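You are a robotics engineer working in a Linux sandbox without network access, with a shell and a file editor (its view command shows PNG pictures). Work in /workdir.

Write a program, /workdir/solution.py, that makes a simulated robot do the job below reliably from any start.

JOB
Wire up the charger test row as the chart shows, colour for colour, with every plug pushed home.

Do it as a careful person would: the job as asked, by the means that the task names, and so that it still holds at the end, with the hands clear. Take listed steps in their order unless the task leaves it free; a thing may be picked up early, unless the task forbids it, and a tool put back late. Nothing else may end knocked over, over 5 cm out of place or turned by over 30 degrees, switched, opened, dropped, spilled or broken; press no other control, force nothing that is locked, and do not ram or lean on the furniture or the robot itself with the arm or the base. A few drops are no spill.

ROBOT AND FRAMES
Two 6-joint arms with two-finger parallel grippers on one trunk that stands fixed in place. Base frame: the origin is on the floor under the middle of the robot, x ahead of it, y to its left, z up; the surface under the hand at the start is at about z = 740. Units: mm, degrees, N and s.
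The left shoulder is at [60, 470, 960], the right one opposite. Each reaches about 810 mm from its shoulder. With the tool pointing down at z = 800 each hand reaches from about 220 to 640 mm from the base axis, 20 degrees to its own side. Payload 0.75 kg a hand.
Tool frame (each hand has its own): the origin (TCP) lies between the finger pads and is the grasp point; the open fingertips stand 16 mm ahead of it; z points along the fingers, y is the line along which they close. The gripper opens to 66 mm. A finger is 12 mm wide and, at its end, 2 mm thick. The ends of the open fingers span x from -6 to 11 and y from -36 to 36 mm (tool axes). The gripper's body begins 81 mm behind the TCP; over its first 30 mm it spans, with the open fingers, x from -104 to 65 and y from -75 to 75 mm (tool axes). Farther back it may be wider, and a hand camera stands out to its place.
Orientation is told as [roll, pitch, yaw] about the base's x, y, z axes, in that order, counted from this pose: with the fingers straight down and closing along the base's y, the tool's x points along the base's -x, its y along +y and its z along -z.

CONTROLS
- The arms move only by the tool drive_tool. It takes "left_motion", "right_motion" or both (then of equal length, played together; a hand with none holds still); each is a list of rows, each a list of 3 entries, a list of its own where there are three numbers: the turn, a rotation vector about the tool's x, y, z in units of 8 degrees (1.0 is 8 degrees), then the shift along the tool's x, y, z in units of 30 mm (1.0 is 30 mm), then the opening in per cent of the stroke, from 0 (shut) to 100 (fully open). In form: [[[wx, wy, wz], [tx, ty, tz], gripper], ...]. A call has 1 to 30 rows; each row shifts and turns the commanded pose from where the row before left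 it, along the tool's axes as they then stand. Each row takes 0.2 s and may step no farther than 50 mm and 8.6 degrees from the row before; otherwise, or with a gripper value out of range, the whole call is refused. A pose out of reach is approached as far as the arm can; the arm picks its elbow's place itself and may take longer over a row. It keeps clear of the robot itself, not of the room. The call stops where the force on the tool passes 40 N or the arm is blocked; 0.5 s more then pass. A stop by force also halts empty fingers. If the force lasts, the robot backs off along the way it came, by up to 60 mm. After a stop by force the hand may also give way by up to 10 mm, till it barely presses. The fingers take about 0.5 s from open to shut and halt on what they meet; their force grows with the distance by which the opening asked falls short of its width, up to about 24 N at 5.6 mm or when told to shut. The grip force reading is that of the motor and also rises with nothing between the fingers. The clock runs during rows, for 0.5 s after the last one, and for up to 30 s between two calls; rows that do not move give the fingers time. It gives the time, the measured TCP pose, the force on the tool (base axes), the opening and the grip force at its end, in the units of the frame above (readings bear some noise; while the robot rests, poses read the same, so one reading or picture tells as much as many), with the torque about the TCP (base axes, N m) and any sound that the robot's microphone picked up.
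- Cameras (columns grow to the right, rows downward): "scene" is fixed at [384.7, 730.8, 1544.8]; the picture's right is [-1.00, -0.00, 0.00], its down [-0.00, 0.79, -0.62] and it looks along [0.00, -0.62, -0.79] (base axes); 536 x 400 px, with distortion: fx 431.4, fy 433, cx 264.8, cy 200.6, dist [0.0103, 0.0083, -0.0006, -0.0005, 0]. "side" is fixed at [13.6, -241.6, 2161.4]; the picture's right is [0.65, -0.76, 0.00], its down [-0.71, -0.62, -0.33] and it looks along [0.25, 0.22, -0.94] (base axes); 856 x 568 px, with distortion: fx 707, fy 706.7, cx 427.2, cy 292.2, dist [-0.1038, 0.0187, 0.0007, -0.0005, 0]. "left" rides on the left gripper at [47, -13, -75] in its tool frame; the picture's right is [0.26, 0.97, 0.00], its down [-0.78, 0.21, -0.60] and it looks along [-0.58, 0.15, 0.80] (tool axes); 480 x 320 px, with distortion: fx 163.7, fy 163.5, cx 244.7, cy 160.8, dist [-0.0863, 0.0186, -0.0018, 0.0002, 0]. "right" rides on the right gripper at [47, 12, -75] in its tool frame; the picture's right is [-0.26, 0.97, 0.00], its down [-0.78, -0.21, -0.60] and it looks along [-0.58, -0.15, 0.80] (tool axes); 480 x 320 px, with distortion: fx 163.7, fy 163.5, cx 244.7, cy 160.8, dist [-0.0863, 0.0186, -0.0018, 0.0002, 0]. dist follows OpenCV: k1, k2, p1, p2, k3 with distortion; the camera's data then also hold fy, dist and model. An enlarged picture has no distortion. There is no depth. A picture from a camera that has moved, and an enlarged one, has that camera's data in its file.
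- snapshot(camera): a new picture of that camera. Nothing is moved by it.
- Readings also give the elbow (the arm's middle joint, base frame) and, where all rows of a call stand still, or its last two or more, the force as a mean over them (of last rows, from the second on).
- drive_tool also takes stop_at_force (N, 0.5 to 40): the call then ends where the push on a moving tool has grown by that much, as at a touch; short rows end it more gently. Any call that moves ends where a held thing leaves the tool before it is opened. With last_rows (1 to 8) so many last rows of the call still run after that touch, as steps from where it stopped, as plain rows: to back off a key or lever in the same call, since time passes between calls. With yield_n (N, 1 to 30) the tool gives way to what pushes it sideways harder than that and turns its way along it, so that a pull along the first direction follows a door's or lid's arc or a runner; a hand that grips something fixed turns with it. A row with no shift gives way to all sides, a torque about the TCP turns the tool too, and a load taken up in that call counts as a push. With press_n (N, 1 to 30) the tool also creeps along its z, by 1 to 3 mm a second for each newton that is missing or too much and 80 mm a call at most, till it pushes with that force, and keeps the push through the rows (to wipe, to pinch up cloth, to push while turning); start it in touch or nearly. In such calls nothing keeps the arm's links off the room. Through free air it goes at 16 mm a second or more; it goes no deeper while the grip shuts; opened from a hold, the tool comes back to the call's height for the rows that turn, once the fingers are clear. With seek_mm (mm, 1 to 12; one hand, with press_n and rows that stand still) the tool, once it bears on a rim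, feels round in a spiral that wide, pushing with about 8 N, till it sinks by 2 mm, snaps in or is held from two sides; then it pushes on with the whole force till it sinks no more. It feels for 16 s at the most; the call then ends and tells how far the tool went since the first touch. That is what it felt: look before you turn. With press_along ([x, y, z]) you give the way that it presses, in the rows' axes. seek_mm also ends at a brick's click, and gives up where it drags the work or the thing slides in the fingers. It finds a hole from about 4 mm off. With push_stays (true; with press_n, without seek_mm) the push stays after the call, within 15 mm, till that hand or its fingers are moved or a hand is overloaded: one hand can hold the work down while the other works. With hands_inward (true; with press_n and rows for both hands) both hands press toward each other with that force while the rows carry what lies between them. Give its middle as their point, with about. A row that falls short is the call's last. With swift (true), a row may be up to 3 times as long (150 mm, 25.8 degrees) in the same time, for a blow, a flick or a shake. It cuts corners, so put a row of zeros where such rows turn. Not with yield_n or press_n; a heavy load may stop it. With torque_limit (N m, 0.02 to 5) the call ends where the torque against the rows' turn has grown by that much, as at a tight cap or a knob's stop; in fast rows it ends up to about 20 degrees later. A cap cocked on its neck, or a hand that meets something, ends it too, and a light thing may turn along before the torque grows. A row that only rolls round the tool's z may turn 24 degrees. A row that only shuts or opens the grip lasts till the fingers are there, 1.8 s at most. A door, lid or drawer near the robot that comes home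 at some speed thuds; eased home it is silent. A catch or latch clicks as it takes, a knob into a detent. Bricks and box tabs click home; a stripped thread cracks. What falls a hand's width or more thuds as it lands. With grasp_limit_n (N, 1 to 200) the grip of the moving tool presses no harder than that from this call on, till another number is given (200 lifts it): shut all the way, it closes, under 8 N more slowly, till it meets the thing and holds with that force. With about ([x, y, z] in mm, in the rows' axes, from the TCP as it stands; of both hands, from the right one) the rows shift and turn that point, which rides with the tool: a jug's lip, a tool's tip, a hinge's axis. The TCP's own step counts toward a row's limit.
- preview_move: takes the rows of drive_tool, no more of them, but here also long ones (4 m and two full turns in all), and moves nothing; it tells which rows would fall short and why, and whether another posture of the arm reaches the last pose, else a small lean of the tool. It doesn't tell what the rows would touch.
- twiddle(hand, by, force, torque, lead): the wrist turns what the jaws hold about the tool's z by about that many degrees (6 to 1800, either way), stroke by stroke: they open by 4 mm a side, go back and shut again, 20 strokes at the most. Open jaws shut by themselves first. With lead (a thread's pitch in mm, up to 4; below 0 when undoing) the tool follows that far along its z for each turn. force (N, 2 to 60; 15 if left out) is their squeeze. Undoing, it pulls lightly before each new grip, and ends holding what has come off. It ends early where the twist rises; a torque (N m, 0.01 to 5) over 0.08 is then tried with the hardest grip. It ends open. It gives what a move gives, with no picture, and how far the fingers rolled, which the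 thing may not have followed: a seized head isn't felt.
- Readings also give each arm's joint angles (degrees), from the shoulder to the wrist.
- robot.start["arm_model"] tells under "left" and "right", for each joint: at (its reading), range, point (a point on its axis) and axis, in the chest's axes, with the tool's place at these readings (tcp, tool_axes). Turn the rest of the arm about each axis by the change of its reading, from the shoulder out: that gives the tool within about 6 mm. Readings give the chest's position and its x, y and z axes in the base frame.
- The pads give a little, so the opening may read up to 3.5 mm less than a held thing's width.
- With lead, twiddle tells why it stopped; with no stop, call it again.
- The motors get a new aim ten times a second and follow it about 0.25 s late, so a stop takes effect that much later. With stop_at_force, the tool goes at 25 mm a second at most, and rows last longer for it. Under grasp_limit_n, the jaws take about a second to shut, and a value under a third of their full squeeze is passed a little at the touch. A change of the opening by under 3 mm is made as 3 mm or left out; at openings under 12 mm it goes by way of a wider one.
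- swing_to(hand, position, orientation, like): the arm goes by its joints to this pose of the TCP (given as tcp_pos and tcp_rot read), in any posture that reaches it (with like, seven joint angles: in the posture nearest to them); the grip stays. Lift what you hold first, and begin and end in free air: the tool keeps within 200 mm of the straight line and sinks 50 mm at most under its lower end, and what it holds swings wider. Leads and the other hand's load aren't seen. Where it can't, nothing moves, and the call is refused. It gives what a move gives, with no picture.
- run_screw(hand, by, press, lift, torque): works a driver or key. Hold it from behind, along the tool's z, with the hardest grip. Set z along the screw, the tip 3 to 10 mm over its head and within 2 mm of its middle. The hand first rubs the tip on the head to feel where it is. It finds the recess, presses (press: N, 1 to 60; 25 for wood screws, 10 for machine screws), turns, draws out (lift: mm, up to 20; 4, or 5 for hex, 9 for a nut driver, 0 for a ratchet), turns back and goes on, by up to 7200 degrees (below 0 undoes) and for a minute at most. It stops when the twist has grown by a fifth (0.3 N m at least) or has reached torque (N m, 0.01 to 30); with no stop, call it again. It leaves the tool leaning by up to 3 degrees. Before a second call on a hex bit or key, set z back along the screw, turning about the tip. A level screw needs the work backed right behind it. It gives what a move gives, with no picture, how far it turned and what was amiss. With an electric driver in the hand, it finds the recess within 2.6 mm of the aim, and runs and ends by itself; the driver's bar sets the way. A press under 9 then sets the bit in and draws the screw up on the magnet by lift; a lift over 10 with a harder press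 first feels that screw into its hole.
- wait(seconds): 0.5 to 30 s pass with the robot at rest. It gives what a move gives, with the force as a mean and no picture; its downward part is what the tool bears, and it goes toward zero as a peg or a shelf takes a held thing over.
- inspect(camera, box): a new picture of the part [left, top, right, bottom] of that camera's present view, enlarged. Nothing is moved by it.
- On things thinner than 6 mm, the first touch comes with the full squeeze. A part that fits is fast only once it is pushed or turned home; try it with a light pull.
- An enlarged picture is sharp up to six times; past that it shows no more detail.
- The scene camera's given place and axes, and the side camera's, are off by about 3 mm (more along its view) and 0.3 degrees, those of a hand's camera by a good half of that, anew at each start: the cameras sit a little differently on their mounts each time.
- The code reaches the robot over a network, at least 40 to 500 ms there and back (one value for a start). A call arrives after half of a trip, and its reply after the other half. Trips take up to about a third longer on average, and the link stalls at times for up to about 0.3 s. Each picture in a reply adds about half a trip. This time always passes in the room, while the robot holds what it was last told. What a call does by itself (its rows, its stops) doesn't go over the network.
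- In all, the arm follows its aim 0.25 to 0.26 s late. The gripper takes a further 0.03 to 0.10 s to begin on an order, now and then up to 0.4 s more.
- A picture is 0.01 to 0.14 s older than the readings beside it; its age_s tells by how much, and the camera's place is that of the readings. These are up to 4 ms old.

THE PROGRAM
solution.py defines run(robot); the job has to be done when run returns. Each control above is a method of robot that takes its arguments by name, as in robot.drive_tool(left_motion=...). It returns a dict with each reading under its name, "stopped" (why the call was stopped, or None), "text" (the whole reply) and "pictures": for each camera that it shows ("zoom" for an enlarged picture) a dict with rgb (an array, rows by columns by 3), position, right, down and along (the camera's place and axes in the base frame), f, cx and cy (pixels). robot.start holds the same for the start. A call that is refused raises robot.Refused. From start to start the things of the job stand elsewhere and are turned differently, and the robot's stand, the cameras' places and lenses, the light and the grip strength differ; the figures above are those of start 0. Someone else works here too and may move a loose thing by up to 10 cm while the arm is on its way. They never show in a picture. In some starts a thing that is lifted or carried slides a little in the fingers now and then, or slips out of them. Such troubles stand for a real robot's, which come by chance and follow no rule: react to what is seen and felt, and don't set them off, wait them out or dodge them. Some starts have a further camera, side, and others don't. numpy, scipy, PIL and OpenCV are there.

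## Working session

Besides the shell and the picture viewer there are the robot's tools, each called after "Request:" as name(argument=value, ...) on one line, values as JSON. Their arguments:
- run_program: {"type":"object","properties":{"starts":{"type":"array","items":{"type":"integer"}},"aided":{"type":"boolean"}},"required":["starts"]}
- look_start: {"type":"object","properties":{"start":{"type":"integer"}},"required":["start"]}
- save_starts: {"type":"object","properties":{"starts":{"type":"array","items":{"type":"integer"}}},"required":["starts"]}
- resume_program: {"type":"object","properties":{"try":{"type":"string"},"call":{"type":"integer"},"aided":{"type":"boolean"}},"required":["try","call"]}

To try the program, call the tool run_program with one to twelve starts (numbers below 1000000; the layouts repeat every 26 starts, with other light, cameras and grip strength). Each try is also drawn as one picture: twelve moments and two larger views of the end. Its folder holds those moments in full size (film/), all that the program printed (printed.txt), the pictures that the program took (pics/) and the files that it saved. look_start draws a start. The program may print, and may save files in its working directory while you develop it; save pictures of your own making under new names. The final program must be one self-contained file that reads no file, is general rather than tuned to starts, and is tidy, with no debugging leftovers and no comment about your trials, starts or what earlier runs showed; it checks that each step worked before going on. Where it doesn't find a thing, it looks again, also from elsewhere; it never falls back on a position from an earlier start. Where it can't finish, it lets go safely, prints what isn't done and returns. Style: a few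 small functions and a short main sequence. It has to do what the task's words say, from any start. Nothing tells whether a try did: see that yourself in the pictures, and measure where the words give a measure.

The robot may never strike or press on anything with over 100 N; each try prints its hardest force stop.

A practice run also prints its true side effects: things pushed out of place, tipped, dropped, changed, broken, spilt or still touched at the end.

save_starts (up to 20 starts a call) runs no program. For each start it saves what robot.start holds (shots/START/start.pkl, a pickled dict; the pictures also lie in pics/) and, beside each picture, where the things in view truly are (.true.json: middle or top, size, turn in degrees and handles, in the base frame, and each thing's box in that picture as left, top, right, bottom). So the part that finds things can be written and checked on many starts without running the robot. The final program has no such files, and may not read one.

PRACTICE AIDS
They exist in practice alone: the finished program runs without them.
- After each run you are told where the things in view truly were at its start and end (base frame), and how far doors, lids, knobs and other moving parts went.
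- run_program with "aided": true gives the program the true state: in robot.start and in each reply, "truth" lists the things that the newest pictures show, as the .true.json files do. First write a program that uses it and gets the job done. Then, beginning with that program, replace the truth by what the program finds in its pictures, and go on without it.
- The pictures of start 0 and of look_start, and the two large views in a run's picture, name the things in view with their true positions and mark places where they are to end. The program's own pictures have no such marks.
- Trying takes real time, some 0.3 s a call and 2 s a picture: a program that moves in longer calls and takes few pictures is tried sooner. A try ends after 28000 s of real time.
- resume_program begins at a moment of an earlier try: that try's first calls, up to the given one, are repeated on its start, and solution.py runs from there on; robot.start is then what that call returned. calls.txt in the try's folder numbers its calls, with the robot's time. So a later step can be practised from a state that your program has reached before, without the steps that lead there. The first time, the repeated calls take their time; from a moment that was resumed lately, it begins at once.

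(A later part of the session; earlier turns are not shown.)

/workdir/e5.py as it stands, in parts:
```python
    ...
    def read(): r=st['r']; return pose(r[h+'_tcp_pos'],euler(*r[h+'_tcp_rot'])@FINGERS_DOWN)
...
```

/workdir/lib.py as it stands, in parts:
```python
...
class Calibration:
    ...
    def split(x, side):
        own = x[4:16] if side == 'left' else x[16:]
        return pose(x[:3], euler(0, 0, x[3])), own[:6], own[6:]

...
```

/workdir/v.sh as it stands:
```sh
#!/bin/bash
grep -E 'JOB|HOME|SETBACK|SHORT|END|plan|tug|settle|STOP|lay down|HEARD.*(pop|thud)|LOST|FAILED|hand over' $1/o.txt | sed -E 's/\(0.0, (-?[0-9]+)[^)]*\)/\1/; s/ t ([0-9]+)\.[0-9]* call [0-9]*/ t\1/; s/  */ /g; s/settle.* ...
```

View /workdir/m.png

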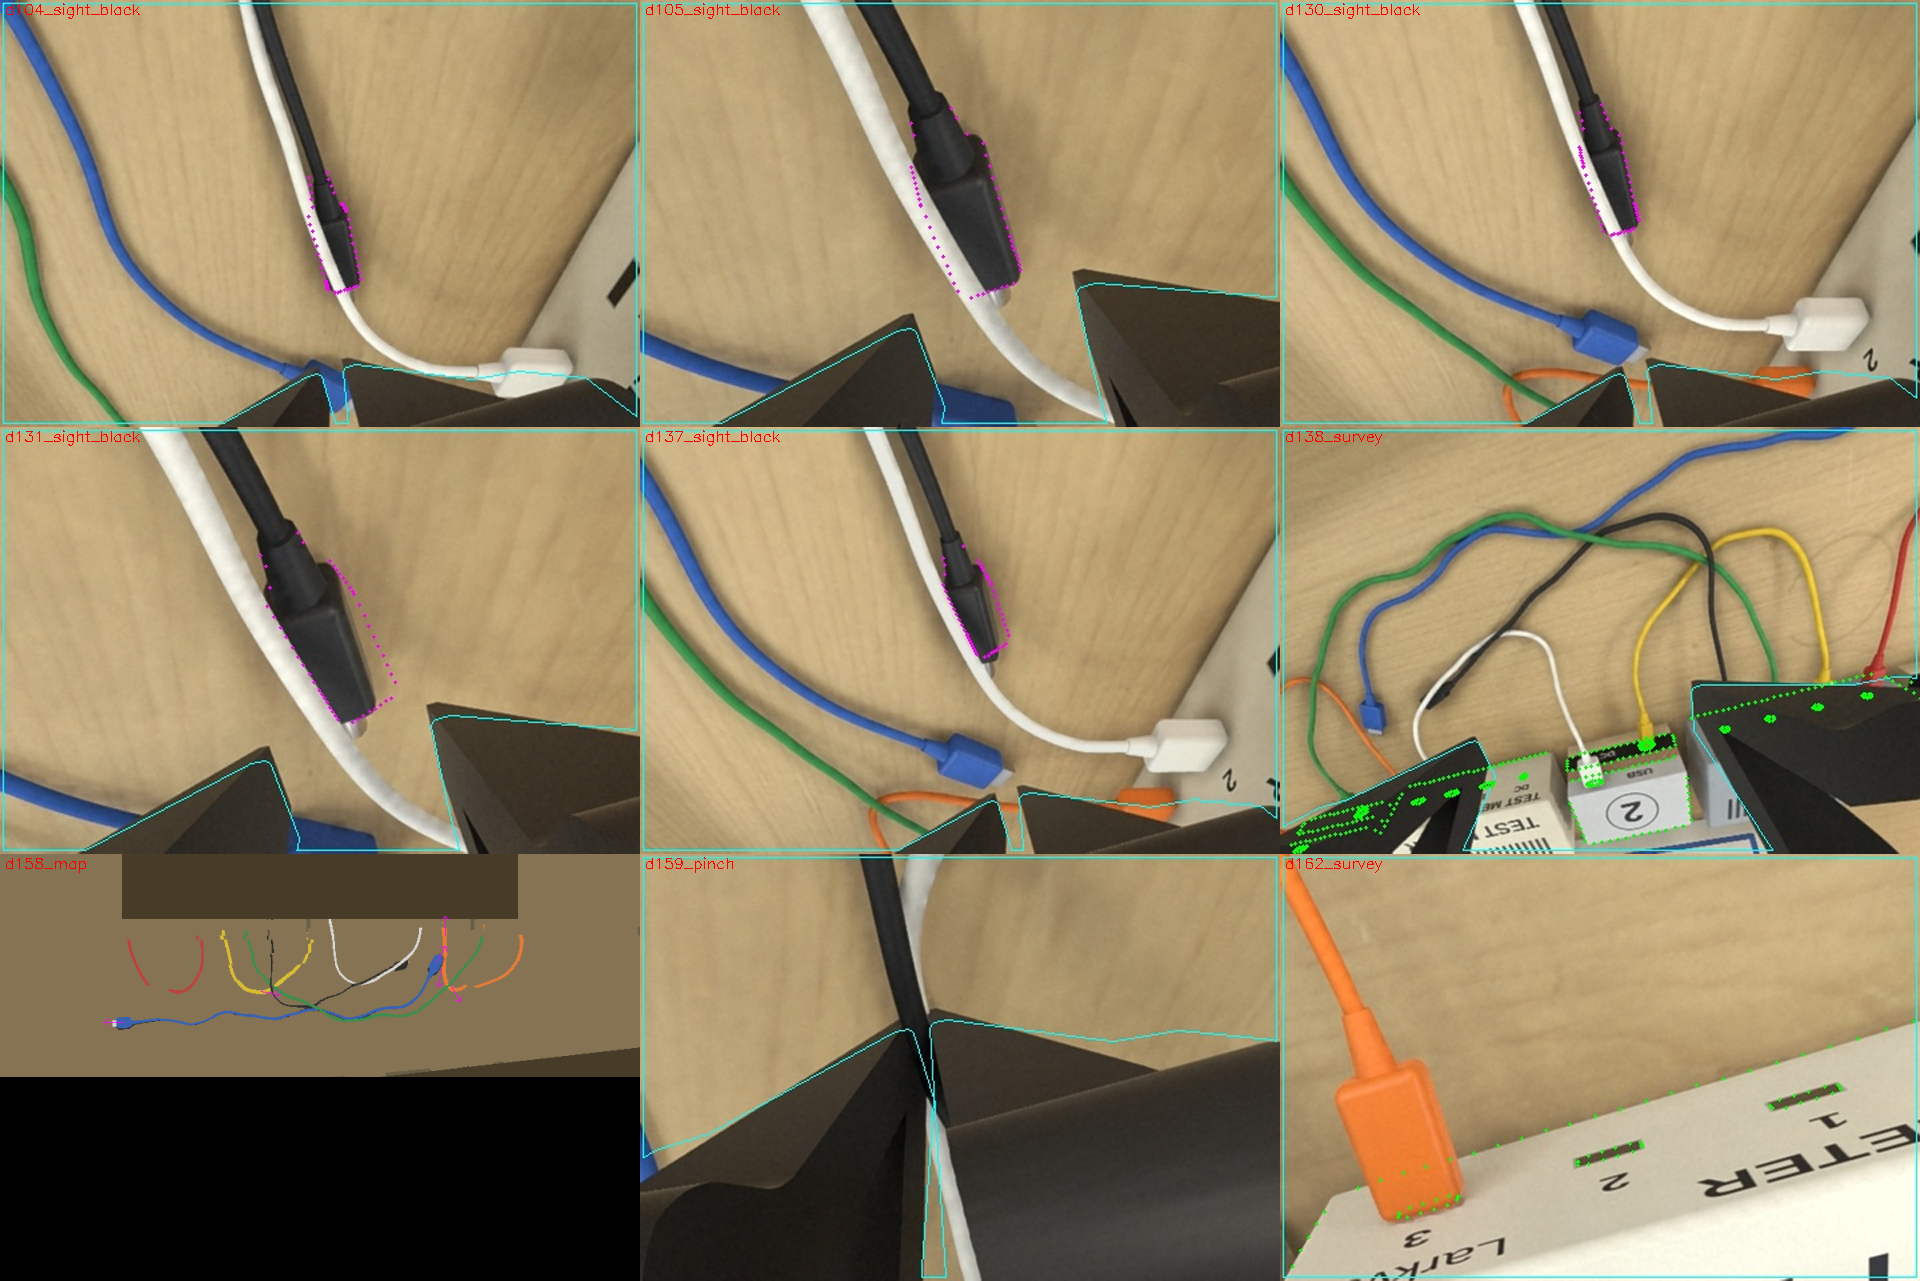

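```bash
cd /workdir && sed -n '1,/^class Bench/p' src/vision.py
```

```text
# ---------------------------------------------------------------- pictures

def sample(image, uv):
    flat = np.asarray(uv, np.float32).reshape(-1, uv.shape[-2], 2)
    values = cv2.remap(image, flat, None, cv2.INTER_LINEAR)
    return values.reshape(uv.shape[:-1] + image.shape[2:])


def tone_features(rgb):
    """Two log chromas and a down-weighted log brightness."""
    r, g, b = np.moveaxis(np.log(np.maximum(rgb, 0) + 12), -1, 0)
    return np.stack([r - g, b - g, 0.3 * (r + g + b) / 3], -1)


def tone_gaps(rgb):
    """How far colours are from each lead's and, last, from the bare bench's."""
    features = tone_features(rgb)
    gaps = [np.linalg.norm(features - tone_features(TONES[name]), axis=-1) for name in (*LEADS, 'wood', 'shade')]
    return np.array(gaps[:-2] + [np.minimum(*gaps[-2:])])


class View:
    """An undistorted picture, balanced on the bench's wood. pose is the camera's in the row's frame."""

    def __init__(self, picture, gains=1.0, balance=True):
        self.f, self.centre = picture['f'], np.array([picture['cx'], picture['cy']])
        axes = np.transpose([picture['right'], picture['down'], picture['along']])
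        self.told = pose(picture['position'], Rotation.from_matrix(axes).as_matrix())
        self.pose = self.told
        rgb = cv2.GaussianBlur(np.asarray(picture['rgb'], np.float32), (0, 0), 0.6)
        self.gains = np.ones(3) * gains
        few = rgb[::4, ::4].reshape(-1, 3)
        for tolerance in (0.2, 0.08) if balance else ():
            gap = tone_features(few * self.gains) - tone_features(TONES['wood'])
            wood = (np.hypot(gap[:, 0], gap[:, 1]) < tolerance) & (abs(gap[:, 2]) < 0.18)
            if wood.mean() > 0.1:
                self.gains = TONES['wood'] / np.median(few[wood], axis=0)
        self.rgb = (rgb * self.gains).astype(np.float32)
        self.clear = np.zeros(rgb.shape[:2], np.float32)
        self.clear[2:-2, 2:-2] = 1

    def pixels(self, points):
        """Where points given in the camera's axes show."""
        return self.f * points[..., :2] / np.maximum(points[..., 2:], 1) + self.centre

    def hide(self, points, margin=0):
        """Leave out the hull of points given in the camera's axes."""
        hull = cv2.convexHull(np.round(self.pixels(points)).astype(np.int32))
        cv2.fillConvexPoly(self.clear, hull, 0)
        if margin >= 1:
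            cv2.polylines(self.clear, [hull], True, 0, int(2 * margin))

    def shows(self, uv):
        return sample(self.clear, uv) > 0.99

    def likeness(self, colour):
        """For each pixel, 0 to 1: how much nearer it is to a lead's colour than to any other."""
        gaps = tone_gaps(self.rgb)
        own, other = gaps[LEADS.index(colour)], np.delete(gaps, LEADS.index(colour), 0).min(0)
        return np.clip(0.5 + 1.5 * (other - own) / (other + own + 1e-6), 0, 1).astype(np.float32)


Fit = namedtuple('Fit', 'pose covariance found share merit')


def lay_out(view, eye, outline):
    """An outline as a camera at eye sees it: its points in the camera's axes, pixels and normals."""
    points, tangents, across, weights, steps = outline(eye[:3, 3])
    local = apply(inverse(eye), points)
    uv = view.pixels(local)
    normals = unit(view.pixels(local + 0.1 * tangents @ eye[:3, :3]) - uv)[:, ::-1] * [1, -1]
    normals *= np.sign(((view.pixels(local + 0.1 * across @ eye[:3, :3]) - uv) * normals).sum(1))[:, None]
    return local, uv, normals, weights, steps


def edge_profiles(view, uv, normals, offsets, steps, likeness):
    """Edge strength along each normal: by the expected colour step, or by leaving a plug's colour."""
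    def at(image, shift):
        return sample(image, uv[:, None] + (offsets + shift)[None, :, None] * normals[:, None])

    change = (at(view.rgb, 0.8) - at(view.rgb, -0.8)) / (0.5 * (at(view.rgb, 2.5) + at(view.rgb, -2.5)) + 15)
    if likeness is None:
        strength = (change * steps[:, None]).sum(2) / (steps ** 2).sum(1)[:, None]
        return strength * (at(view.clear, 2) * at(view.clear, -2) > 0.99)
    strength = np.linalg.norm(change, axis=2) * np.clip(at(likeness, -2.5) - 0.8 * at(likeness, 2.5), 0, 1)
    return strength * (at(view.clear, -2) > 0.99)


def strongest(profiles, offsets):
    i = np.clip(profiles.argmax(1), 1, len(offsets) - 2)
    a, b, c = (profiles[np.arange(len(i)), i + k] for k in (-1, 0, 1))
    place = offsets[i] + (offsets[1] - offsets[0]) * np.clip((a - c) / np.minimum(2 * (a - 2 * b + c), -1e-9), -0.5, 0.5)
    return place, b * ((b >= a) & (b >= c) & (a > 0) & (c > 0))


def fit_edges(view, outline, guess, covariance, reaches, slack, likeness=None, start=None):
    """Move the camera's pose in a thing's frame until the thing's outline lies on the picture's edges.
    reaches are the search distances in pixels, slack is the model's error in mm."""
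    eye, prior = guess if start is None else start, np.linalg.inv(covariance)
    for reach in reaches:
        local, uv, normals, weights, steps = lay_out(view, eye, outline)
        seen = (local[:, 2] > 20) & view.shows(uv - 2 * normals) if len(uv) else np.zeros(0, bool)
        if seen.sum() < 8:
            return Fit(guess, covariance, 0, 0.0, -np.inf)
        local, uv, normals, weights = local[seen], uv[seen], normals[seen], weights[seen]
        offsets = np.arange(-reach - 0.5, reach + 0.6, 0.5)
        profiles = edge_profiles(view, uv, normals, offsets, None if steps is None else steps[seen], likeness)
        gaps, strength = strongest(profiles * np.exp(-0.2 * (offsets / reach) ** 2), offsets)
        noise = np.hypot(0.5, slack * view.f / local[:, 2])
        trust = weights * np.clip(strength / 0.2, 0, 1) ** 2 * (strength > 0.05) / noise ** 2
        sight = local / local[:, 2:]
        slope = np.c_[normals, -(normals * sight[:, :2]).sum(1)] * view.f / local[:, 2:]
        J = -np.c_[slope, np.cross(local, slope)]
        step, pull = np.zeros(6), prior @ between(eye, guess)
        for _ in range(6):
            w = trust / (1 + ((gaps - J @ step) / (reach / 4)) ** 2)
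            information = J.T @ (J * w[:, None]) + prior
            step = np.linalg.solve(information, J.T @ (w * gaps) + pull)
        eye = moved(eye, step)
    good = (strength > 0.05) & (abs(gaps - J @ step) < 0.6 + noise / 2)
    support = np.clip(strength / 0.15, 0, 1) / (1 + ((gaps - J @ step) / (0.5 + noise / 2)) ** 2)
    return Fit(eye, np.linalg.inv(information), int(good.sum()), float(good.mean()), float((support - 0.3).sum()))


def swing_search(view, eye, span):
    """The camera's pose, turned by up to span degrees, that lays most of the row's edges on the picture's."""
    local, uv, normals, weights, steps = lay_out(view, eye, row_outline)
    near = (local[:, 2] > 20) & np.all(abs(uv - view.centre) < 2 * view.f, axis=1)
    if near.sum() < 20:
        return eye
    local, normals, steps = local[near], normals[near], steps[near] / (steps[near] ** 2).sum(1)[:, None]
    grid = np.radians(np.linspace(-span, span, 2 * int(np.radians(span) * view.f / 2 + 1) + 1))
    turns = Rotation.from_rotvec(np.stack(np.meshgrid(grid, grid, grid[::2]), -1).reshape(-1, 3)).as_matrix()
    log = np.log(cv2.GaussianBlur(view.rgb, (0, 0), 1.0) + 15)
    clear = cv2.erode(view.clear, np.ones((5, 5)))[..., None]
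    gradient = [cv2.Sobel(log, -1, *order) / 8 * clear for order in ((1, 0), (0, 1))]
    scores = []
    for chunk in np.array_split(turns, len(turns) // 500 + 1):
        gx, gy = ((sample(g, view.pixels(local @ chunk)) * steps).sum(2) for g in gradient)
        along, aside = gx * normals[:, 0] + gy * normals[:, 1], gx * normals[:, 1] - gy * normals[:, 0]
        scores.append(np.clip(along - abs(aside), -0.02, 0.1).sum(1))
    return eye @ pose(axes=turns[np.concatenate(scores).argmax()])


def carried(covariance, T):
    """The covariance of steps in a frame's axes, told for the frame that lies at T in it."""
    R, (x, y, z) = T[:3, :3].T, T[:3, 3]
    A = np.block([[R, R @ np.array([[0, z, -y], [-z, 0, x], [y, -x, 0]])], [np.zeros((3, 3)), R]])
    return A @ covariance @ A.T


def fit_plug(view, colour, guesses, covariance, reach):
    """The best pose of a plug in the camera's frame, refined from guesses that each come with a handicap.
    covariance is in the plug's axes, reach in mm."""
    likeness, fits = view.likeness(colour), []
    for guess, handicap in guesses:
        pixels = max(3.0, reach * view.f / guess[2, 3])
        fit = fit_edges(view, partial(plug_outline, colour=colour), inverse(guess), carried(covariance, inverse(guess)),
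                        np.r_[pixels, np.geomspace(pixels, 2.5, 6), 2.5], 0.15, likeness)
        step = between(guess, inverse(fit.pose))
        strayed = step @ np.linalg.solve(covariance, step) / 4
        fits.append(fit._replace(pose=inverse(fit.pose), merit=fit.merit - handicap - strayed))
    return max(fits, key=lambda fit: fit.merit)


def underside(plug, colour):
    """The height of the lowest point of a plug's body."""
    return plug[2, 3] - abs(plug[2, :3]) @ (half_size(colour) - 2) - 2


def resting_poses(plug, colour, eye):
    """The ways in which a plug may lie, rolled by its cord or propped up, that show at one place from an eye."""
    sight = (eye - plug[:3, 3]) / (eye - plug[:3, 3])[2]
    rolls = (0, 22, -22, 55, -55, 90) if colour in USB else (0, 18, -18, 45)
    for roll, (pitch, lift, back) in product(rolls, ((0, 0, 0), (0, 0, 6), (18, 1, 0), (-12, 3, 0), (5, 7, 0))):
        T = pose(plug[:3, 3] - back * plug[:3, 0], euler(roll, pitch, heading(plug)))
        yield pose((lift - underside(T, colour)) * sight) @ T, min(abs(roll), 30) / 15 + abs(pitch) / 12 + lift / 4


def grid(corner, axes, size, cell):
    """Points of a level grid: rows run against x and columns against y from a corner, in these axes."""
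    down, across = np.meshgrid(*((np.arange(int(s / cell)) + 0.5) * cell for s in size), indexing='ij')
    return corner - down[..., None] * axes[:, 0] - across[..., None] * axes[:, 1]


def colours_at(view, points, margin=0):
    """The colours of points, and which of them show at least margin pixels clear of the fingers."""
    local = apply(inverse(view.pose), points)
    uv = view.pixels(local)
    clear = view.clear.copy()
    clear[2:-2, 2:-2] = cv2.erode(clear[2:-2, 2:-2], np.ones((2 * margin + 1,) * 2))
    return sample(view.rgb, uv), (sample(clear, uv) > 0.99) & (local[..., 2] > 20)


def hidden(points, sight, row, obstacles):
    """Which points have the stand or an obstacle in their line of sight."""
    blocked = crosses(apply(row, points), sight @ row[:3, :3].T, STAND[0], STAND[1] + 4)
    near = points[:, 0] > -130
    for low, high in obstacles:
        blocked[near] |= crosses(points[near], sight[near], low - 1, high + 1)
    return blocked


def find_row(view, cell=2.5):
    """Match the boxes' pale tops and their print in a view whose pose is in the base frame."""
    x, y = np.meshgrid(100 - np.arange(cell / 2, 110, cell), 390 - np.arange(cell / 2, 780, cell), indexing='ij')
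    tops, ink = np.zeros((2,) + x.shape, np.float32)
    for low, high in BOXES:
        tops[(x > low[0]) & (x < high[0]) & (y > low[1]) & (y < high[1])] = 1
    for middle in STATIONS:
        ink[(abs(np.hypot(y - middle, x - 35) - 24) < 0.7 * cell) | ((abs(y - middle) < 7) & (abs(x - 35) < 12))] = 1
    for middle in (SUPPLY, METER):
        ink[(abs(y - middle) < 70) & ((abs(x - 61) < 14) | (abs(x - 21) < 7))] = 1
    best = (-1.0, None)
    for yaw in np.arange(-20, 20.1, 1.5):
        axes = euler(0, 0, yaw)
        corner = axes @ [850, 650, BENCH_HEIGHT + 79]
        rgb, seen = colours_at(view, grid(corner, axes, (550, 1300), cell))
        log = np.log(rgb + 8)
        pale = np.clip(log[..., 2] - log[..., 0], -0.45, -0.1) * seen - 0.45 * ~seen
        light = log.mean(2)
        dark = np.minimum(cv2.morphologyEx(light, cv2.MORPH_CLOSE, np.ones((7, 7))) - light, 0.6) * (pale > -0.3)
        score = sum(cv2.matchTemplate(np.float32(image), pattern, cv2.TM_CCOEFF_NORMED)
                    for image, pattern in ((pale, tops), (cv2.blur(np.float32(dark), (3, 3)), ink)))
        _, peak, _, (j, i) = cv2.minMaxLoc(score)
        if peak > best[0]:
            best = (peak, pose(corner - axes @ [i * cell + 100, j * cell + 390, 79], axes))
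    return best


BARE = len(LEADS)


def colour_mixes():
    """Labels and colours, relative to the wood's, of the leads in light, shade and glare, and of their blurred rims."""
    mixes = [(BARE, np.full(3, light)) for light in (0.6, 0.8, 1.0, 1.1)]
    for label, colour in enumerate(LEADS):
        tone = TONES[colour]
        for look in (tone, tone * (1 if colour == 'white' else 0.7), 0.75 * tone + 64):
            mixes += [(label if share > (0.7 if colour == 'black' else 0.4) else BARE, 1 + share * (look / TONES['wood'] - 1))
                      for share in (0.15, 0.33, 0.5, 0.65, 0.8, 1)]
    return (np.array(column) for column in zip(*mixes))


def lead_labels(rgb, seen):
    """Which lead, or BARE, each seen cell of a view from above shows."""
    ratio = rgb / TONES['wood']
    light = ratio.mean(2)
    wood = seen & (np.ptp(ratio, axis=2) < 0.2 * light) & (light > 0.45)
    light[~wood] = np.median(light[wood]) if wood.any() else 1
    level = cv2.medianBlur(np.uint8(np.minimum(100 * light, 255)), 21) / 100
    labels, mixes = colour_mixes()
    dimmed = np.eye(3) - 0.7 / 3
    return labels[cKDTree(mixes @ dimmed).query(ratio[seen] / level[seen, None] @ dimmed)[1]]


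class Bench:
```

```bash
cd /workdir && awk '/^JOB black.*t 1487/{s=1} /^JOB.*t 1629/{exit} s' runs/025_start2/o.txt | cut -c1-150 | head -60; awk '/^JOB blue.*t 2001/{s=1} /^JOB.*t 2164/{exit} s' runs/025_start4/o.txt | cut -c1-150 | head -60
```

```text
JOB black (0.0, 99.5, 33.9) [-199.8   85.8    6. ] [ 0.  0. 70.]  try 1 t 1487.5 call 820
  sight black [-200.8   84.2    4.4] [ 3.5  0.9 69.5] 48 0.94 merit 30.0 under -2.0
    [d148]
  plan insert left 0.21 (30, 0) lies 3.5 clutter 0
  sight black [-200.3   84.5    4.6] [ 1.3 -0.7 68.9] 47 0.96 merit 26.7 under -1.6
    [d149]
    l [ 1.17  0.4  11.52] [-0.2   0.01 -0.62] [-6.7 16.2  4.5]
    l [ 0.4  -0.62  5.89] [-0.38  0.37 -0.93] [-4.8 13.8  4.3]
    l [ 0.54 -0.69  3.97] [-0.65  0.88 -1.7 ] [-4.4 11.5  3.7]
    l [0.23 0.06 1.35] [-0.8   1.02 -1.77] [-5.6 17.7  5.9]
    l [ 0.36 -0.13  1.36] [-0.87  1.01 -2.45] [-4.4 16.4  7.6]
    l [ 0.36 -0.1   1.36] [-1.07  1.21 -2.96] [-6.3 16.6  9. ]
    l [ 0.46 -0.1   1.36] [-1.27  1.27 -3.64] [-5.4 15.8  8.9]
    l [ 0.48 -0.2   1.34] [-1.93  2.14 -3.93] [-8.  18.9 10.4]
    l [ 0.5  -0.21  1.24] [-2.11  2.2  -4.58] [-6.6 19.5 12. ]
    l [ 0.52 -0.31  1.23] [-2.52  2.62 -5.2 ] [-5.7 18.5 12.4]
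  lowered [ 0.52 -0.31  1.23] [-2.52  2.62 -5.2 ]
  held black [-1.5  0.4 16.9] [179.2 -30.2 179.4] 13 0.81 merit 7.7 open 10.9 moved [ 0.9   0.47 -0.37 -2.37 -0.55 -0.38]
    [d150]
  insert cost 0.0 roll -1.1208862477677002
  cal (279, 0.77) [ 53.3  33.6  88.  -32.2  45.1  68.1]
    g [-24.25  -0.02  -3.06] [ 0.08 -0.52 -1.52] [-10.   11.5   4.6]
    g [-20.27  -0.85  -3.11] [-0.81 -0.01 -2.76] [-9.  10.7  3.7]
    g [-17.09  -0.05  -4.35] [-0.56  0.08 -2.88] [-9.5 12.5  3.5]
    g [-13.06  -0.48  -4.23] [-2.32  1.04 -3.69] [-8.6 11.9  2.9]
  held black [-1.9  0.3 17.5] [179.6 -30.2 179.4] 14 0.88 merit 8.2 open 10.9 moved [ 0.58  0.   -0.36  0.47 -0.03 -0.01]
  socket 16 1.0 [-0.32 -1.24 -0.77]
    [d151]
    g [-12.54   1.65  -7.28] [-1.44  0.19 -1.79] [  9.7 -12.7  -6.2]
    g [-10.82   1.23  -5.47] [-1.37 -0.29 -0.59] [-2.3  0.8 -7.4]
    g [-8.61  0.52 -3.66] [-0.95 -0.76  0.45] [ 1.2 -1.4 -6.7]
    g [-7.56  0.17 -2.68] [-0.39 -0.84  1.34] [-2.   1.5 -7.4]
    g [-6.61  0.41 -1.5 ] [ 0.04 -0.96  1.8 ] [-0.3 -1.4 -8.2]
    g [-5.27 -0.67  0.3 ] [-0.25 -0.81  1.58] [-2.9  3.  -7. ]
    g [-3.05 -0.17  1.82] [-0.39 -0.97  1.15] [-8.9 11.6  1.6]
    g [-2.36  0.14  2.21] [-0.2 -0.8  0.2] [-9.2 10.8  2.6]
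    g [-1.48 -0.44  2.8 ] [-0.29 -0.69 -0.91] [-9.7 11.4  3.4]
    g [ 0.21 -0.52  1.67] [-0.72 -0.47 -1.87] [-10.7  12.8   3. ]
    g [ 3.05 -0.68  2.02] [-1.57 -0.04 -2.92] [-10.9  12.7   2.9]
    p [6. 0. 0.] [ 3.1  -0.99  1.96] [-13.5   8.6   1.1] 10.9
  entered [ 3.1  -0.99  1.96]
    p [12.  0.  0.] [ 3.2  -1.21  2.02] [-26.4  18.8   2.2] 10.9
    p [16.  0.  0.] [ 3.23 -1.27  1.96] [-26.5  16.4   3.4] 10.9
  EASED [-21.4   8.7   4.3]
  EASED [-21.4   8.7   4.3]
    p [20.  0.  0.] [ 3.28 -1.51  1.7 ] [-21.4   8.7   4.3] 10.9
STOP left stopped in row 2 (left hand): the force on the tool passed its limit at 40 N (the readings are from after the stop); the commanded pose is n
STOP left stopped in row 5 (left hand): the force on the tool passed its limit at 40 N (the readings are from after the stop); the commanded pose is n
    p [27.  0.  0.] [ 3.65 -3.07  1.72] [-29.6   8.3   3.5] 10.9
STOP left stopped in row 2 (left hand): the force on the tool passed its limit at 40 N (the readings are from after the stop); the commanded pose is n
STOP left stopped in row 4 (left hand): the force on the tool passed its limit at 40 N (the readings are from after the stop); the commanded pose is n
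STOP left stopped in row 6 (left hand): the force on the tool passed its limit at 40 N (the readings are from after the stop); the commanded pose is n
STOP left stopped in row 5 (left hand): the force on the tool passed its limit at 40 N (the readings are from after the stop); the commanded pose is n
    g [-24.6    0.95  -7.72] [-0.63 -0.53  1.62] [-1.5  1.8 -6.7]
    g [-20.19  -0.47  -4.02] [-1.99 -0.53  0.65] [-2.8  2.1 -6. ]
    g [-15.31  -1.45   0.62] [-2.27  0.99 -2.48] [-4.9  5.9  4.6]
  held black [-2.   0.4 18.4] [179.9 -30.5 179.4] 16 0.94 merit 10.3 open 10.9 moved [ 0.62  0.12 -0.69  0.27  0.32  0.05]
  socket 16 1.0 [-0.44 -1.27 -0.9 ]
    [d152]
    g [-14.01  -0.31  -3.29] [-1.92  1.06 -2.74] [-9.2 10.9  4.3]
JOB blue (0.0, -139.5, 33.9) [-258.8 -242.8    6. ] [   0.    0. -100.]  try 0 t 2001.0 call 1174
  sight blue [-258.6 -241.7    3.6] [ -2.    1.5 -99.7] 54 1.0 merit 32.0 under -2.9
    [d172]
  plan insert right 1.03 (30, 0) lies -2.0 clutter 0
  sight blue [-259.1 -242.9    3.2] [ -2.3  -0.9 -99.9] 37 0.71 merit 20.2 under -3.3
    [d173]
    l [-1.66 -3.75  6.14] [0.65 1.42 0.35] [-6.3 -8.8  2.8]
    l [-1.09 -2.87  1.21] [1.19 2.69 1.18] [-5.8 -7.5  5.4]
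    l [-0.69 -2.13  0.64] [1.34 3.27 1.24] [ -8.3 -11.9  10.3]
    l [-0.57 -2.1   0.69] [1.32 3.55 1.37] [ -8.5 -15.   10.9]
    l [-0.71 -1.94  0.62] [1.45 4.08 1.38] [ -8.6 -16.9  15. ]
    l [-0.51 -1.87  0.55] [1.47 4.44 1.42] [-11.  -17.2  17.7]
    l [-0.34 -1.78  0.58] [1.45 4.91 1.48] [-13.4 -18.2  22.8]
    l [-0.33 -1.81  0.6 ] [1.49 5.56 1.23] [-12.3 -19.5  26.2]
  EASED [-12.8 -18.6  22.6]
    l [-0.14 -1.69  0.61] [1.53 6.25 1.08] [-12.8 -18.6  22.6]
    l [-0.03 -1.57  0.62] [1.8  6.98 0.92] [-10.4 -19.3  25.4]
  lowered [-0.03 -1.57  0.62] [1.8  6.98 0.92]
STOP right stopped in row 1 (right hand): the force on the tool passed its limit at 40 N (the readings are from after the stop); the commanded pose is
  SETBACK outer stopped in row 1 (right hand): the force on the tool passed its limit at 40 N (the readings are from after the stop); the commanded po
JOB blue (0.0, -139.5, 33.9) [-258.8 -242.2    6. ] [   0.    0. -100.]  try 1 t 2031.3 call 1195
  sight blue [-256.7 -241.3    3.6] [ -0.5   0.5 -98.8] 54 1.0 merit 33.6 under -2.6
    [d174]
  plan insert right 0.84 (30, 0) lies -0.5 clutter 0
  sight blue [-257.1 -242.3    3.6] [ -1.8  -0.4 -99.1] 45 0.87 merit 24.2 under -2.7
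    [d175]
    l [0.82 1.12 9.22] [-0.27 -0.55 -0.46] [-6.5 -8.4  3.8]
    l [0.12 0.54 5.68] [-0.48 -0.78 -1.29] [-6.1 -7.4  4.6]
    l [ 0.05 -0.39  2.32] [-0.44 -0.54 -1.13] [-6.2 -7.1  4. ]
    l [-0.64 -0.82  0.55] [-0.21 -0.1  -1.42] [-5.7 -9.2  8.1]
  lowered [-0.64 -0.82  0.55] [-0.21 -0.1  -1.42]
  held blue [-2.4 -0.2 17.9] [179.8 -29.6 178.5] 22 0.92 merit 11.5 open 17.0 moved [ 3.26 -0.19 -1.44  1.16 -0.2   1.28]
    [d176]
  insert cost 0.030795773530596666 roll 0
  cal (227, 0.69) [ 42.3  21.  108.  -37.4  36.3  81.3]
    g [-25.85   1.29  -2.35] [ 0.21 -0.19 -1.89] [-9.4 -6.7  4.3]
    g [-22.15   0.86  -4.74] [ 0.26 -0.68 -1.68] [-8.2 -7.1  4.2]
    g [-19.35  -0.47  -5.15] [ 0.16 -0.4  -1.73] [-9.4 -7.4  4.9]
    g [-15.19   1.3   -5.49] [-1.23 -1.19 -1.85] [-9.6 -7.6  3.7]
  held blue [-2.5 -0.4 18.3] [-179.9  -29.5  179.3] 23 0.96 merit 14.3 open 16.8 moved [ 0.28 -0.2  -0.31  0.64 -0.11 -0.7 ]
  socket 14 1.0 [-0.39  0.59 -0.33]
    [d177]
    g [-11.85   0.16  -4.58] [-1.33 -1.07 -1.21] [ 4.5  4.2 -7.7]
    g [-10.35  -0.89  -3.67] [-1.31 -1.08 -0.86] [ 1.   3.3 -6.8]
    g [-9.12 -0.89 -2.62] [-0.88 -0.62 -0.28] [-1.9 -0.4 -6.5]
    g [-7.64 -0.53 -1.16] [-0.05 -0.24  0.3 ] [-1.7  0.1 -6.8]
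    g [-4.91  0.69  0.43] [-0.71 -0.24 -0.27] [-4.2 -3.6  3.3]
    g [-4.13  0.12  0.78] [-0.45 -0.33 -0.49] [-6.5 -5.5  3.3]
    g [-3.92  0.27  0.89] [-0.1  -0.42 -0.92] [-8.7 -6.   4.1]
    g [-3.07 -1.03  0.22] [ 0.18 -0.09 -0.94] [-8.  -4.3  5.3]
    g [-2.25 -0.02  0.12] [ 0.18 -0.17 -1.19] [-8.5 -7.2  3.5]
    g [-1.24  0.59  0.1 ] [ 0.31 -0.18 -1.12] [-9.8 -6.3  4. ]
    g [ 1.02 -0.9   0.51] [-0.12  0.08 -1.5 ] [-9.6 -7.   4.8]
    g [3.77 0.93 0.97] [-0.82 -0.32 -2.06] [-10.5  -8.5   3.9]
    p [6. 0. 0.] [3.85 0.93 0.89] [-12.5  -2.7   5. ] 16.8
  entered [3.85 0.93 0.89]
    p [12.  0.  0.] [3.92 0.99 0.8 ] [-29.8 -13.    8.5] 16.8
    p [16.  0.  0.] [4.16 0.98 0.76] [-33.3  -9.5   9.5] 16.8
STOP right stopped in row 1 (right hand): the force on the tool passed its limit at 40 N (the readings are from after the stop); the commanded pose is
  EASED [-32.9  -8.    7.9]
```

```bash
cd /workdir && grep -h -B2 'LOST.*True' runs/025_start*/o.txt | grep -E 'CHECK|LOST' | cut -c1-130; echo; grep -h CHECK runs/02[3-5]_start*/o.txt | python3 -c "
import sys,re,numpy as np
v=[]
for l in sys.stdin:
    m=re.match(r'CHECK (\w+) \(.*\) (\d+) ([\d.]+) \[(.*?)\]',l)
    if int(m[2])>15 and float(m[3])>.45: v.append(float(m[4].split()[0]))
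print(np.histogram(v,np.arange(-6,2.1,.5)))"
```

```text
CHECK white (0.0, -27.0, 68.0) 51 0.93 [-3.22  4.43 -1.13] [  2.    1.2 -13.2]
LOST white (0.0, -27.0, 68.0) True
CHECK white (0.0, -27.0, 68.0) 48 0.86 [-2.37 -0.27  0.4 ] [-0.  -1.8  1.3]
LOST white (0.0, -27.0, 68.0) True
CHECK blue (0.0, -139.5, 33.9) 55 0.89 [-5.43 -0.67 -2.14] [-0.9 -2.   0.7]
LOST blue (0.0, -139.5, 33.9) True
CHECK white (0.0, -27.0, 68.0) 52 0.96 [-2.06  2.83 -0.55] [-0.5  1.4 -9. ]
LOST white (0.0, -27.0, 68.0) True
CHECK black (0.0, -99.5, 33.9) 49 0.79 [-2.52 -0.11 -0.67] [ 2.5  0.3 -2.2]
LOST black (0.0, -99.5, 33.9) True
CHECK yellow (0.0, 179.5, 33.9) 45 0.73 [-2.16 -0.16 -1.26] [-1.1 -0.4  4.2]
LOST yellow (0.0, 179.5, 33.9) True
CHECK white (0.0, -179.5, 33.9) 54 0.87 [-2.21  1.77  0.16] [ 4.5 -1.7 -6.5]
LOST white (0.0, -179.5, 33.9) True
CHECK white (0.0, -179.5, 33.9) 54 1.0 [-2.92 -1.08  0.95] [-0.6  2.2  1.7]
LOST white (0.0, -179.5, 33.9) True
CHECK yellow (0.0, 179.5, 33.9) 51 0.82 [-3.44  1.03  0.47] [-4.8 -0.9  0.2]
LOST yellow (0.0, 179.5, 33.9) True
CHECK black (0.0, -99.5, 33.9) 36 0.67 [-2.74 -1.45  3.37] [13.7 -0.3  2.7]
LOST black (0.0, -99.5, 33.9) True
CHECK red (0.0, 219.5, 33.9) 50 0.81 [-2.21  0.49 -0.48] [ 2.7 -0.1  1.7]
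LOST red (0.0, 219.5, 33.9) True

(array([  1,   1,   2,   0,   2,   4,   7,  10,  11,  13,  32, 168,  98,
         8,   0,   0]), array([-6. , -5.5, -5. , -4.5, -4. , -3.5, -3. , -2.5, -2. , -1.5, -1. ,
       -0.5,  0. ,  0.5,  1. ,  1.5,  2. ]))
```

```bash
cd /workdir && cat > en.py <<'EOF'
import sys,re,glob,numpy as np
for f in sorted(glob.glob(sys.argv[1]+'/o.txt')):
    L=open(f).read().split('\n'); out=[]
    for i,l in enumerate(L):
        if l.startswith('  entered'):
            e=np.array(l[l.index('[')+1:l.index(']')].split(),float); ok=False; last=None
            for m in L[i+1:]:
                if m.startswith('    p'): last=np.array(re.findall(r'\[(.*?)\]',m)[1].split(),float)
                if m.startswith('HOME'): ok=True;break
                if m.startswith(('    g','JOB','  FAILED')): break
            out.append((ok,e,last))
    for ok,e,last in out:
        if not ok or len(sys.argv)>2: print(f[5:15],ok,e,last)
    g=np.array([e for ok,e,_ in out if ok]); print(f,len(g),'ok; depth pct',np.percentile(g[:,0],[0,10,50,90]).round(1),'off',np.percentile(np.hypot(g[:,1],g[:,2]),[50,90,100]).round(1))
EOF
python3 en.py 'runs/025*'
```

```text
025_start0 False [ 3.65 -1.66 -1.11] [ 5.52 -0.57 -0.96]
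runs/025_start0/o.txt 14 ok; depth pct [3.5 3.7 4.  4.5] off [0.8 1.9 2.5]
025_start1 False [ 1.36  1.2  -0.07] None
025_start1 False [2.09 1.1  0.16] None
025_start1 False [1.47 1.38 0.34] None
025_start1 False [0.87 0.77 0.01] None
025_start1 False [1.97 1.05 1.  ] None
025_start1 False [2.42 1.57 0.55] None
025_start1 False [ 2.46  1.29 -0.36] None
025_start1 False [ 4.5   0.11 -0.01] [10.92  0.2   0.35]
025_start1 False [3.39 0.1  1.28] [8.51 0.22 0.07]
025_start1 False [ 4.93 -0.64 -0.1 ] [ 9.65 -0.05 -1.48]
025_start1 False [ 1.59 -1.2   0.22] None
025_start1 False [ 2.46 -0.31 -0.38] None
025_start1 False [ 1.83 -0.86  1.14] None
025_start1 False [ 2.03 -0.2  -0.27] None
runs/025_start1/o.txt 26 ok; depth pct [2.8 3.  3.9 4.9] off [0.7 1.1 1.3]
025_start2 False [ 3.1  -0.99  1.96] [ 3.65 -3.07  1.72]
025_start2 False [ 3.66 -1.18  0.42] [ 4.57 -4.95 -0.78]
025_start2 False [3.01 0.91 0.28] [9.71 0.37 1.69]
runs/025_start2/o.txt 16 ok; depth pct [3.  3.2 3.8 4.5] off [1.  1.7 1.8]
runs/025_start3/o.txt 14 ok; depth pct [2.9 3.1 4.  4.4] off [0.9 1.1 1.5]
025_start4 False [ 2.15  1.44 -0.58] None
025_start4 False [3.85 0.93 0.89] [ 4.19  3.37 -0.51]
025_start4 False [3.73 1.04 1.61] [4.23 3.46 0.89]
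runs/025_start4/o.txt 16 ok; depth pct [2.7 3.2 3.7 4.3] off [0.4 1.1 1.2]
025_start5 False [ 2.4  -0.03 -0.42] None
025_start5 False [ 2.37 -0.05  0.1 ] None
025_start5 False [ 2.01 -0.58 -0.81] None
025_start5 False [ 2.44  0.65 -0.03] None
025_start5 False [ 2.39 -0.43 -0.96] None
025_start5 False [ 2.88 -1.59  5.36] [ 3.32 -2.41  5.93]
runs/025_start5/o.txt 18 ok; depth pct [2.6 2.9 3.4 4.3] off [0.9 1.4 1.8]
```

```bash
cd /workdir && cat > ck.py <<'EOF'
import sys,re,glob,numpy as np,collections
for f in sorted(glob.glob(sys.argv[1]+'/o.txt')):
    h=collections.defaultdict(list)
    for l in open(f):
        m=re.match(r'CHECK (\w+) \(0.0, ([-\d.]+).*\) (\d+) ([\d.]+) \[(.*?)\] \[(.*?)\]',l)
        if m: h[m[1],int(float(m[2]))].append(('%.1f'%float(m[5].split()[0])+('(%d)'%float(m[6].split()[2]) if abs(float(m[6].split()[2]))>3.5 else '')) if int(m[3])>15 and float(m[4])>.45 else 'x')
        m=re.match(r'HOME (\w+) \(0.0, ([-\d.]+)',l)
        if m: h[m[1],int(float(m[2]))].append('H')
    print(f)
    for k,v in h.items():
        if any(x not in 'xH' and float(x.split('(')[0])<-0.95 for x in (v if len(sys.argv)<3 else v[-1:])): print('  ',k,' '.join(v))
EOF
python3 ck.py 'runs/025*'
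```

```text
runs/025_start0/o.txt
runs/025_start1/o.txt
   ('white', -27) H -3.5(-14) -3.2(-13) H -0.7 -2.3 -2.4 H 0.3 0.2 -2.2(-8) -2.1(-9) H -0.1 -0.3
   ('yellow', 27) H -0.3 -0.8 -0.8 -0.1 -0.3 -0.3 -0.1 -0.5 -1.0 -0.7 -0.6 -0.6
   ('green', -292) H -0.3 -0.4 -0.5 -0.5 -0.5 -0.5 -0.5 -0.5 -0.4 -0.5 -1.1(-3) -1.1(-3)
   ('black', -99) H x x H 0.0 -0.1 x x H -3.0 -2.5 H 0.1
   ('blue', 292) H -1.6(14) -1.6(13) -1.8(12) -1.9(11) -1.8(12) -1.8(11) -2.0(10) -2.0(10) -2.0(10)
   ('blue', -139) H x x H -5.6 -5.4 H -1.3(-5) -1.3(-5) -1.2 -1.3 -1.3
runs/025_start2/o.txt
   ('yellow', 179) H -2.3(4) -2.2(4) H 0.0 -0.2
runs/025_start3/o.txt
   ('black', 99) H -1.8
runs/025_start4/o.txt
   ('white', -179) H -2.0(-6) -2.2(-6) H -0.2 -0.1
   ('green', 139) H -0.9 -1.1 -0.8 -0.6
runs/025_start5/o.txt
   ('yellow', 179) H -2.7 -3.4 H -0.0 -0.0 -0.1
   ('yellow', 27) H -0.3(-5) -0.1(-5) -0.5(-5) x x H -1.1 -1.1 -1.1
   ('white', -179) H -2.8 -2.9 H -0.3 0.0 -0.3 -0.3 -0.3
   ('red', 219) H -0.5 -0.2 -1.7 -1.4(5) -1.8(5) -2.5 -2.2 H 0.1
   ('black', -99) H -2.6 -2.7 H -0.8 -0.8 -0.8
```

```bash
cd /workdir && cat runs/025_start3/printed.txt | head; ./v.sh runs/025_start3 150 | tail -14; grep CHECK runs/025_start3/o.txt | cut -c1-100; ls runs/025_start3/pics | tail -3; python3 -c "
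import json,glob
f=sorted(glob.glob('shots/0/*/*.true.json')+glob.glob('shots/0/*.true.json'))[0]; d=json.load(open(f)); print(f); print(json.dumps(d)[:1500])"
```

```text
black 99 [-168 136 60]#1 t842|insert L 0 (30, 0) r 2 cl 2|settle 0|HOME
blue -139 [-186 -253 -90]#0 t920|insert R 0 (30, 0) r 0 cl 0|HOME
blue 292 [-219 381 100]#0 t978|insert L 0 (30, 0) r 0 cl 0|HOME
green 139 [-192 271 90]#0 t1037|insert L 0 (30, 0) r 1 cl 0|STOP force|HOME
green -292 [-192 -359 -90]#0 t1108|insert R 0 (30, 0) r -0 cl 0|HOME
white -179 [-170 -163 -80]#2 t1172|stage R 0 (20, 0) r -1 cl 16|lay down [-100 -180 -30] tw 2
white -179 [-95 -203 -60]#3 t1202|stage R 0 (20, 0) r 1 cl 0|lay down [-100 -180 -30] tw 0
white -179 [-96 -209 -60]#4 t1231|insert R 0 (30, 0) r 0 cl 0|HOME
white -27 [-180 176 90]#0 t1289
white -27 False#0 t1296
white -27 [-166 80 110]#0 t1311|stage R 0 (20, 0) r 0 cl 14|lay down [-100 -40 0] tw 1
white -27 [-92 -41 -20]#1 t1343|insert R 0 (30, 10) r 21 cl 0|HOME
END 14 {} real 1001

CHECK green (0.0, -292.0, 29.9) 51 0.96 [-0.13  0.57 -0.26] [-4.5  0.9 -0.5]
CHECK orange (0.0, -346.0, 68.0) 50 0.89 [ 0.56 -0.31 -1.06] [ 2.6  0.8 -0.4]
CHECK black (0.0, -99.5, 33.9) 50 0.91 [-0.33 -0.38  0.33] [26.9 -1.8  0.6]
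CHECK blue (0.0, -139.5, 33.9) 52 0.93 [ 0.19 -0.93 -1.38] [ 1.2 -0.5  1.5]
CHECK white (0.0, -179.5, 33.9) 51 0.89 [-0.12 -1.   -0.86] [ 2.2  0.6 -0.4]
CHECK orange (0.0, -219.5, 33.9) 54 0.96 [ 0.36 -1.67 -1.35] [-1.2  0.5 -0.6]
CHECK yellow (0.0, 27.0, 29.9) 48 0.92 [ 0.3  -0.09 -0.55] [1.3 0.7 0.6]
CHECK white (0.0, -27.0, 68.0) 53 1.0 [-0.4  -0.15 -0.11] [ 2.6  1.9 -1.1]
CHECK red (0.0, 219.5, 33.9) 51 1.0 [ 0.21  1.17 -0.34] [2.3 3.1 1.9]
CHECK yellow (0.0, 179.5, 33.9) 47 0.92 [-0.62  0.8  -0.48] [0.8 0.9 2.1]
CHECK green (0.0, 139.5, 33.9) 45 0.87 [-0.2   0.55  0.27] [-5.   0.9 -0.7]
CHECK black (0.0, 99.5, 33.9) 42 0.81 [-1.83  1.49  3.26] [-20.1  -0.3  -0.8]
CHECK red (0.0, 346.0, 29.9) 53 1.0 [-0.28  0.15 -0.52] [ 2.4 -0.1  0.9]
CHECK blue (0.0, 292.0, 68.0) 51 0.91 [ 0.02 -1.92 -0.94] [-0.7  0.2  3.8]
989_zoom.png
995_zoom.json
995_zoom.png
shots/0/pics/000_left.true.json
{"time_s": 0.0, "things": [{"name": "red lead", "centre": [474.0, 213.0, 743.0], "corners": [[461.0, 71.0, 746.0], [461.0, 71.0, 746.0], [486.0, 354.0, 746.0], [486.0, 354.0, 746.0]], "top_z": 746.0, "box": [219, 142, 296, 166]}, {"name": "red plug", "centre": [488.0, 375.0, 746.0], "size": [12.0, 12.0, 46.0], "yaw": -5.0, "tilt": 90, "foot_top_z": [740.0, 752.0]}, {"name": "red plug", "centre": [459.0, 50.0, 746.0], "size": [12.0, 12.0, 46.0], "yaw": 175.0, "tilt": 90, "foot_top_z": [740.0, 752.0], "box": [203, 137, 220, 144]}, {"name": "yellow lead", "centre": [306.0, -99.0, 743.0], "corners": [[279.0, 46.0, 747.0], [324.0, -245.0, 746.0], [324.0, -245.0, 746.0], [279.0, 46.0, 747.0]], "top_z": 747.0, "box": [87, 53, 220, 77]}, {"name": "yellow plug", "centre": [274.0, 66.0, 746.0], "size": [12.0, 12.0, 46.0], "yaw": 13.0, "tilt": 89, "foot_top_z": [740.0, 753.0], "box": [220, 66, 241, 73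]}, {"name": "yellow plug", "centre": [325.0, -266.0, 746.0], "size": [12.0, 12.0, 46.0], "yaw": -176.0, "tilt": 90, "foot_top_z": [740.0, 752.0], "box": [66, 53, 90, 62]}, {"name": "green lead", "centre": [345.0, -122.0, 742.0], "corners": [[333.0, 173.0, 746.0], [357.0, -417.0, 746.0], [357.0, -417.0, 746.0], [333.0, 173.0, 746.0]], "top_z": 746.0, "box": [2, 47, 268, 111]}, {"name": "green plug", "centre": [332.0, 194.0, 746.0], "size": [12.0, 12.0, 46.0], "yaw": 2.0, "tilt": 90, "foot_top_z": [740.0, 752.0], "box": [267, 105, 285, 113]}, {"name": "green plug", "centre": [358.0, -437.0, 
```

```bash
cd /workdir && cat build.sh; cat libx.py | head -40; ls -t t?.py k?.py | head -3; cat src/geo.py | sed -n 1,75p
```

```text
#!/bin/bash
# dev build (with logging) by default; "./build.sh final" strips the lines marked #D
cd /workdir; S="src/geo.py src/model.py src/vision.py src/arm.py src/job.py"
if [ "$1" = final ]; then cat $S | grep -v '#D$' > solution.py; else cat $S dbg.py "$@" > solution.py; fi
cat $S dbg.py libx.py | sed "s/LOG=open('o.txt','w')/LOG=sys.stdout/" > lib.py
python3 -m py_compile solution.py
def undist(p):
    K=np.array([[p['f'],0,p['cx']],[0,p.get('fy',p['f']),p['cy']],[0,0,1]]); K2=K.copy(); K2[1,1]=p['f']
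    q=dict(p); q['rgb']=cv2.undistort(p['rgb'],K,np.array(p['dist'],float),None,K2); return q
import json
def true_row(s):
    r=pickle.load(open('/workdir/rows.pkl','rb'))[s]; return pose(np.mean([k[1] for k in r],0),euler(0,0,np.mean([k[2] for k in r])))
def true_plugs(s):
    seen={}
    for c in ('side','scene','left','right'):
        T=json.load(open(f'/workdir/shots/{s}/pics/000_{c}.true.json')); T=T['things'] if isinstance(T,dict) else T
        for t in T:
            if t['name'].endswith('plug'): seen[(t['name'],tuple(t['centre']))]=t
    return list(seen.values())
def load_views(run):
    R=pickle.load(open(f'{run}/rec.pkl','rb')); out=[]
    import glob
    names=sorted(glob.glob(run+'/pics/*_zoom.png'),key=lambda f:int(f.split('/')[-1].split('_')[0]))
    calls=[int(l.split()[0]) for l in open(run+'/calls.txt') if l.strip().endswith('inspect')]
    for v in R['views']:
        f=names[calls.index(v['n'])]
        p=json.load(open(f[:-3]+'json')); p['rgb']=cv2.imread(f)[:,:,::-1]
        V=View(p,v['gains'],False); V.pose=v['pose']; V.rec=v
        for part in fingers(v['opening']): V.hide(apply(inverse(v['camera']),part),V.f/160)
        out.append(V)
    return out
t1.py
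k5.py
k6.py
from collections import Counter, namedtuple
from contextlib import suppress
from functools import lru_cache, partial
from itertools import combinations, product
from operator import itemgetter

import cv2
import numpy as np
from scipy.spatial import cKDTree
from scipy.spatial.transform import Rotation

X, Y, Z = np.eye(3)
FINGERS_DOWN = np.diag([-1.0, 1.0, -1.0])
first = itemgetter(0)


# ---------------------------------------------------------------- geometry

def unit(v):
    return v / (np.linalg.norm(v, axis=-1, keepdims=True) + 1e-12)


def turn(vector):
    return cv2.Rodrigues(np.array(vector, float))[0]


def euler(roll, pitch, yaw):
    roll, pitch, yaw = np.radians([roll, pitch, yaw])
    return turn(yaw * Z) @ turn(pitch * Y) @ turn(roll * X)


def pose(position=(0, 0, 0), axes=np.eye(3)):
    T = np.eye(4)
    T[:3, :3], T[:3, 3] = axes, position
    return T


def inverse(T):
    return pose(-T[:3, :3].T @ T[:3, 3], T[:3, :3].T)


def apply(T, points):
    return np.asarray(points, float) @ T[:3, :3].T + T[:3, 3]


def moved(T, step):
    """T after a shift (mm) and a turn (rad) in its own axes."""
    return T @ pose(step[:3], turn(step[3:]))


def between(A, B):
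    """The step that moves A onto B."""
    D = inverse(A) @ B
    return np.r_[D[:3, 3], Rotation.from_matrix(D[:3, :3]).as_rotvec()]


def raised(T, height):
    return pose(height * Z) @ T


def lying(x, y, yaw, z=6.0):
    return pose([x, y, z], euler(0, 0, yaw))


def rolled(T, degrees):
    return T @ pose(axes=euler(degrees, 0, 0))


def heading(T):
    return np.degrees(np.arctan2(T[1, 0], T[0, 0]))


def roll_of(T):
    return np.degrees(np.arctan2(T[2, 1], T[2, 2]))
```

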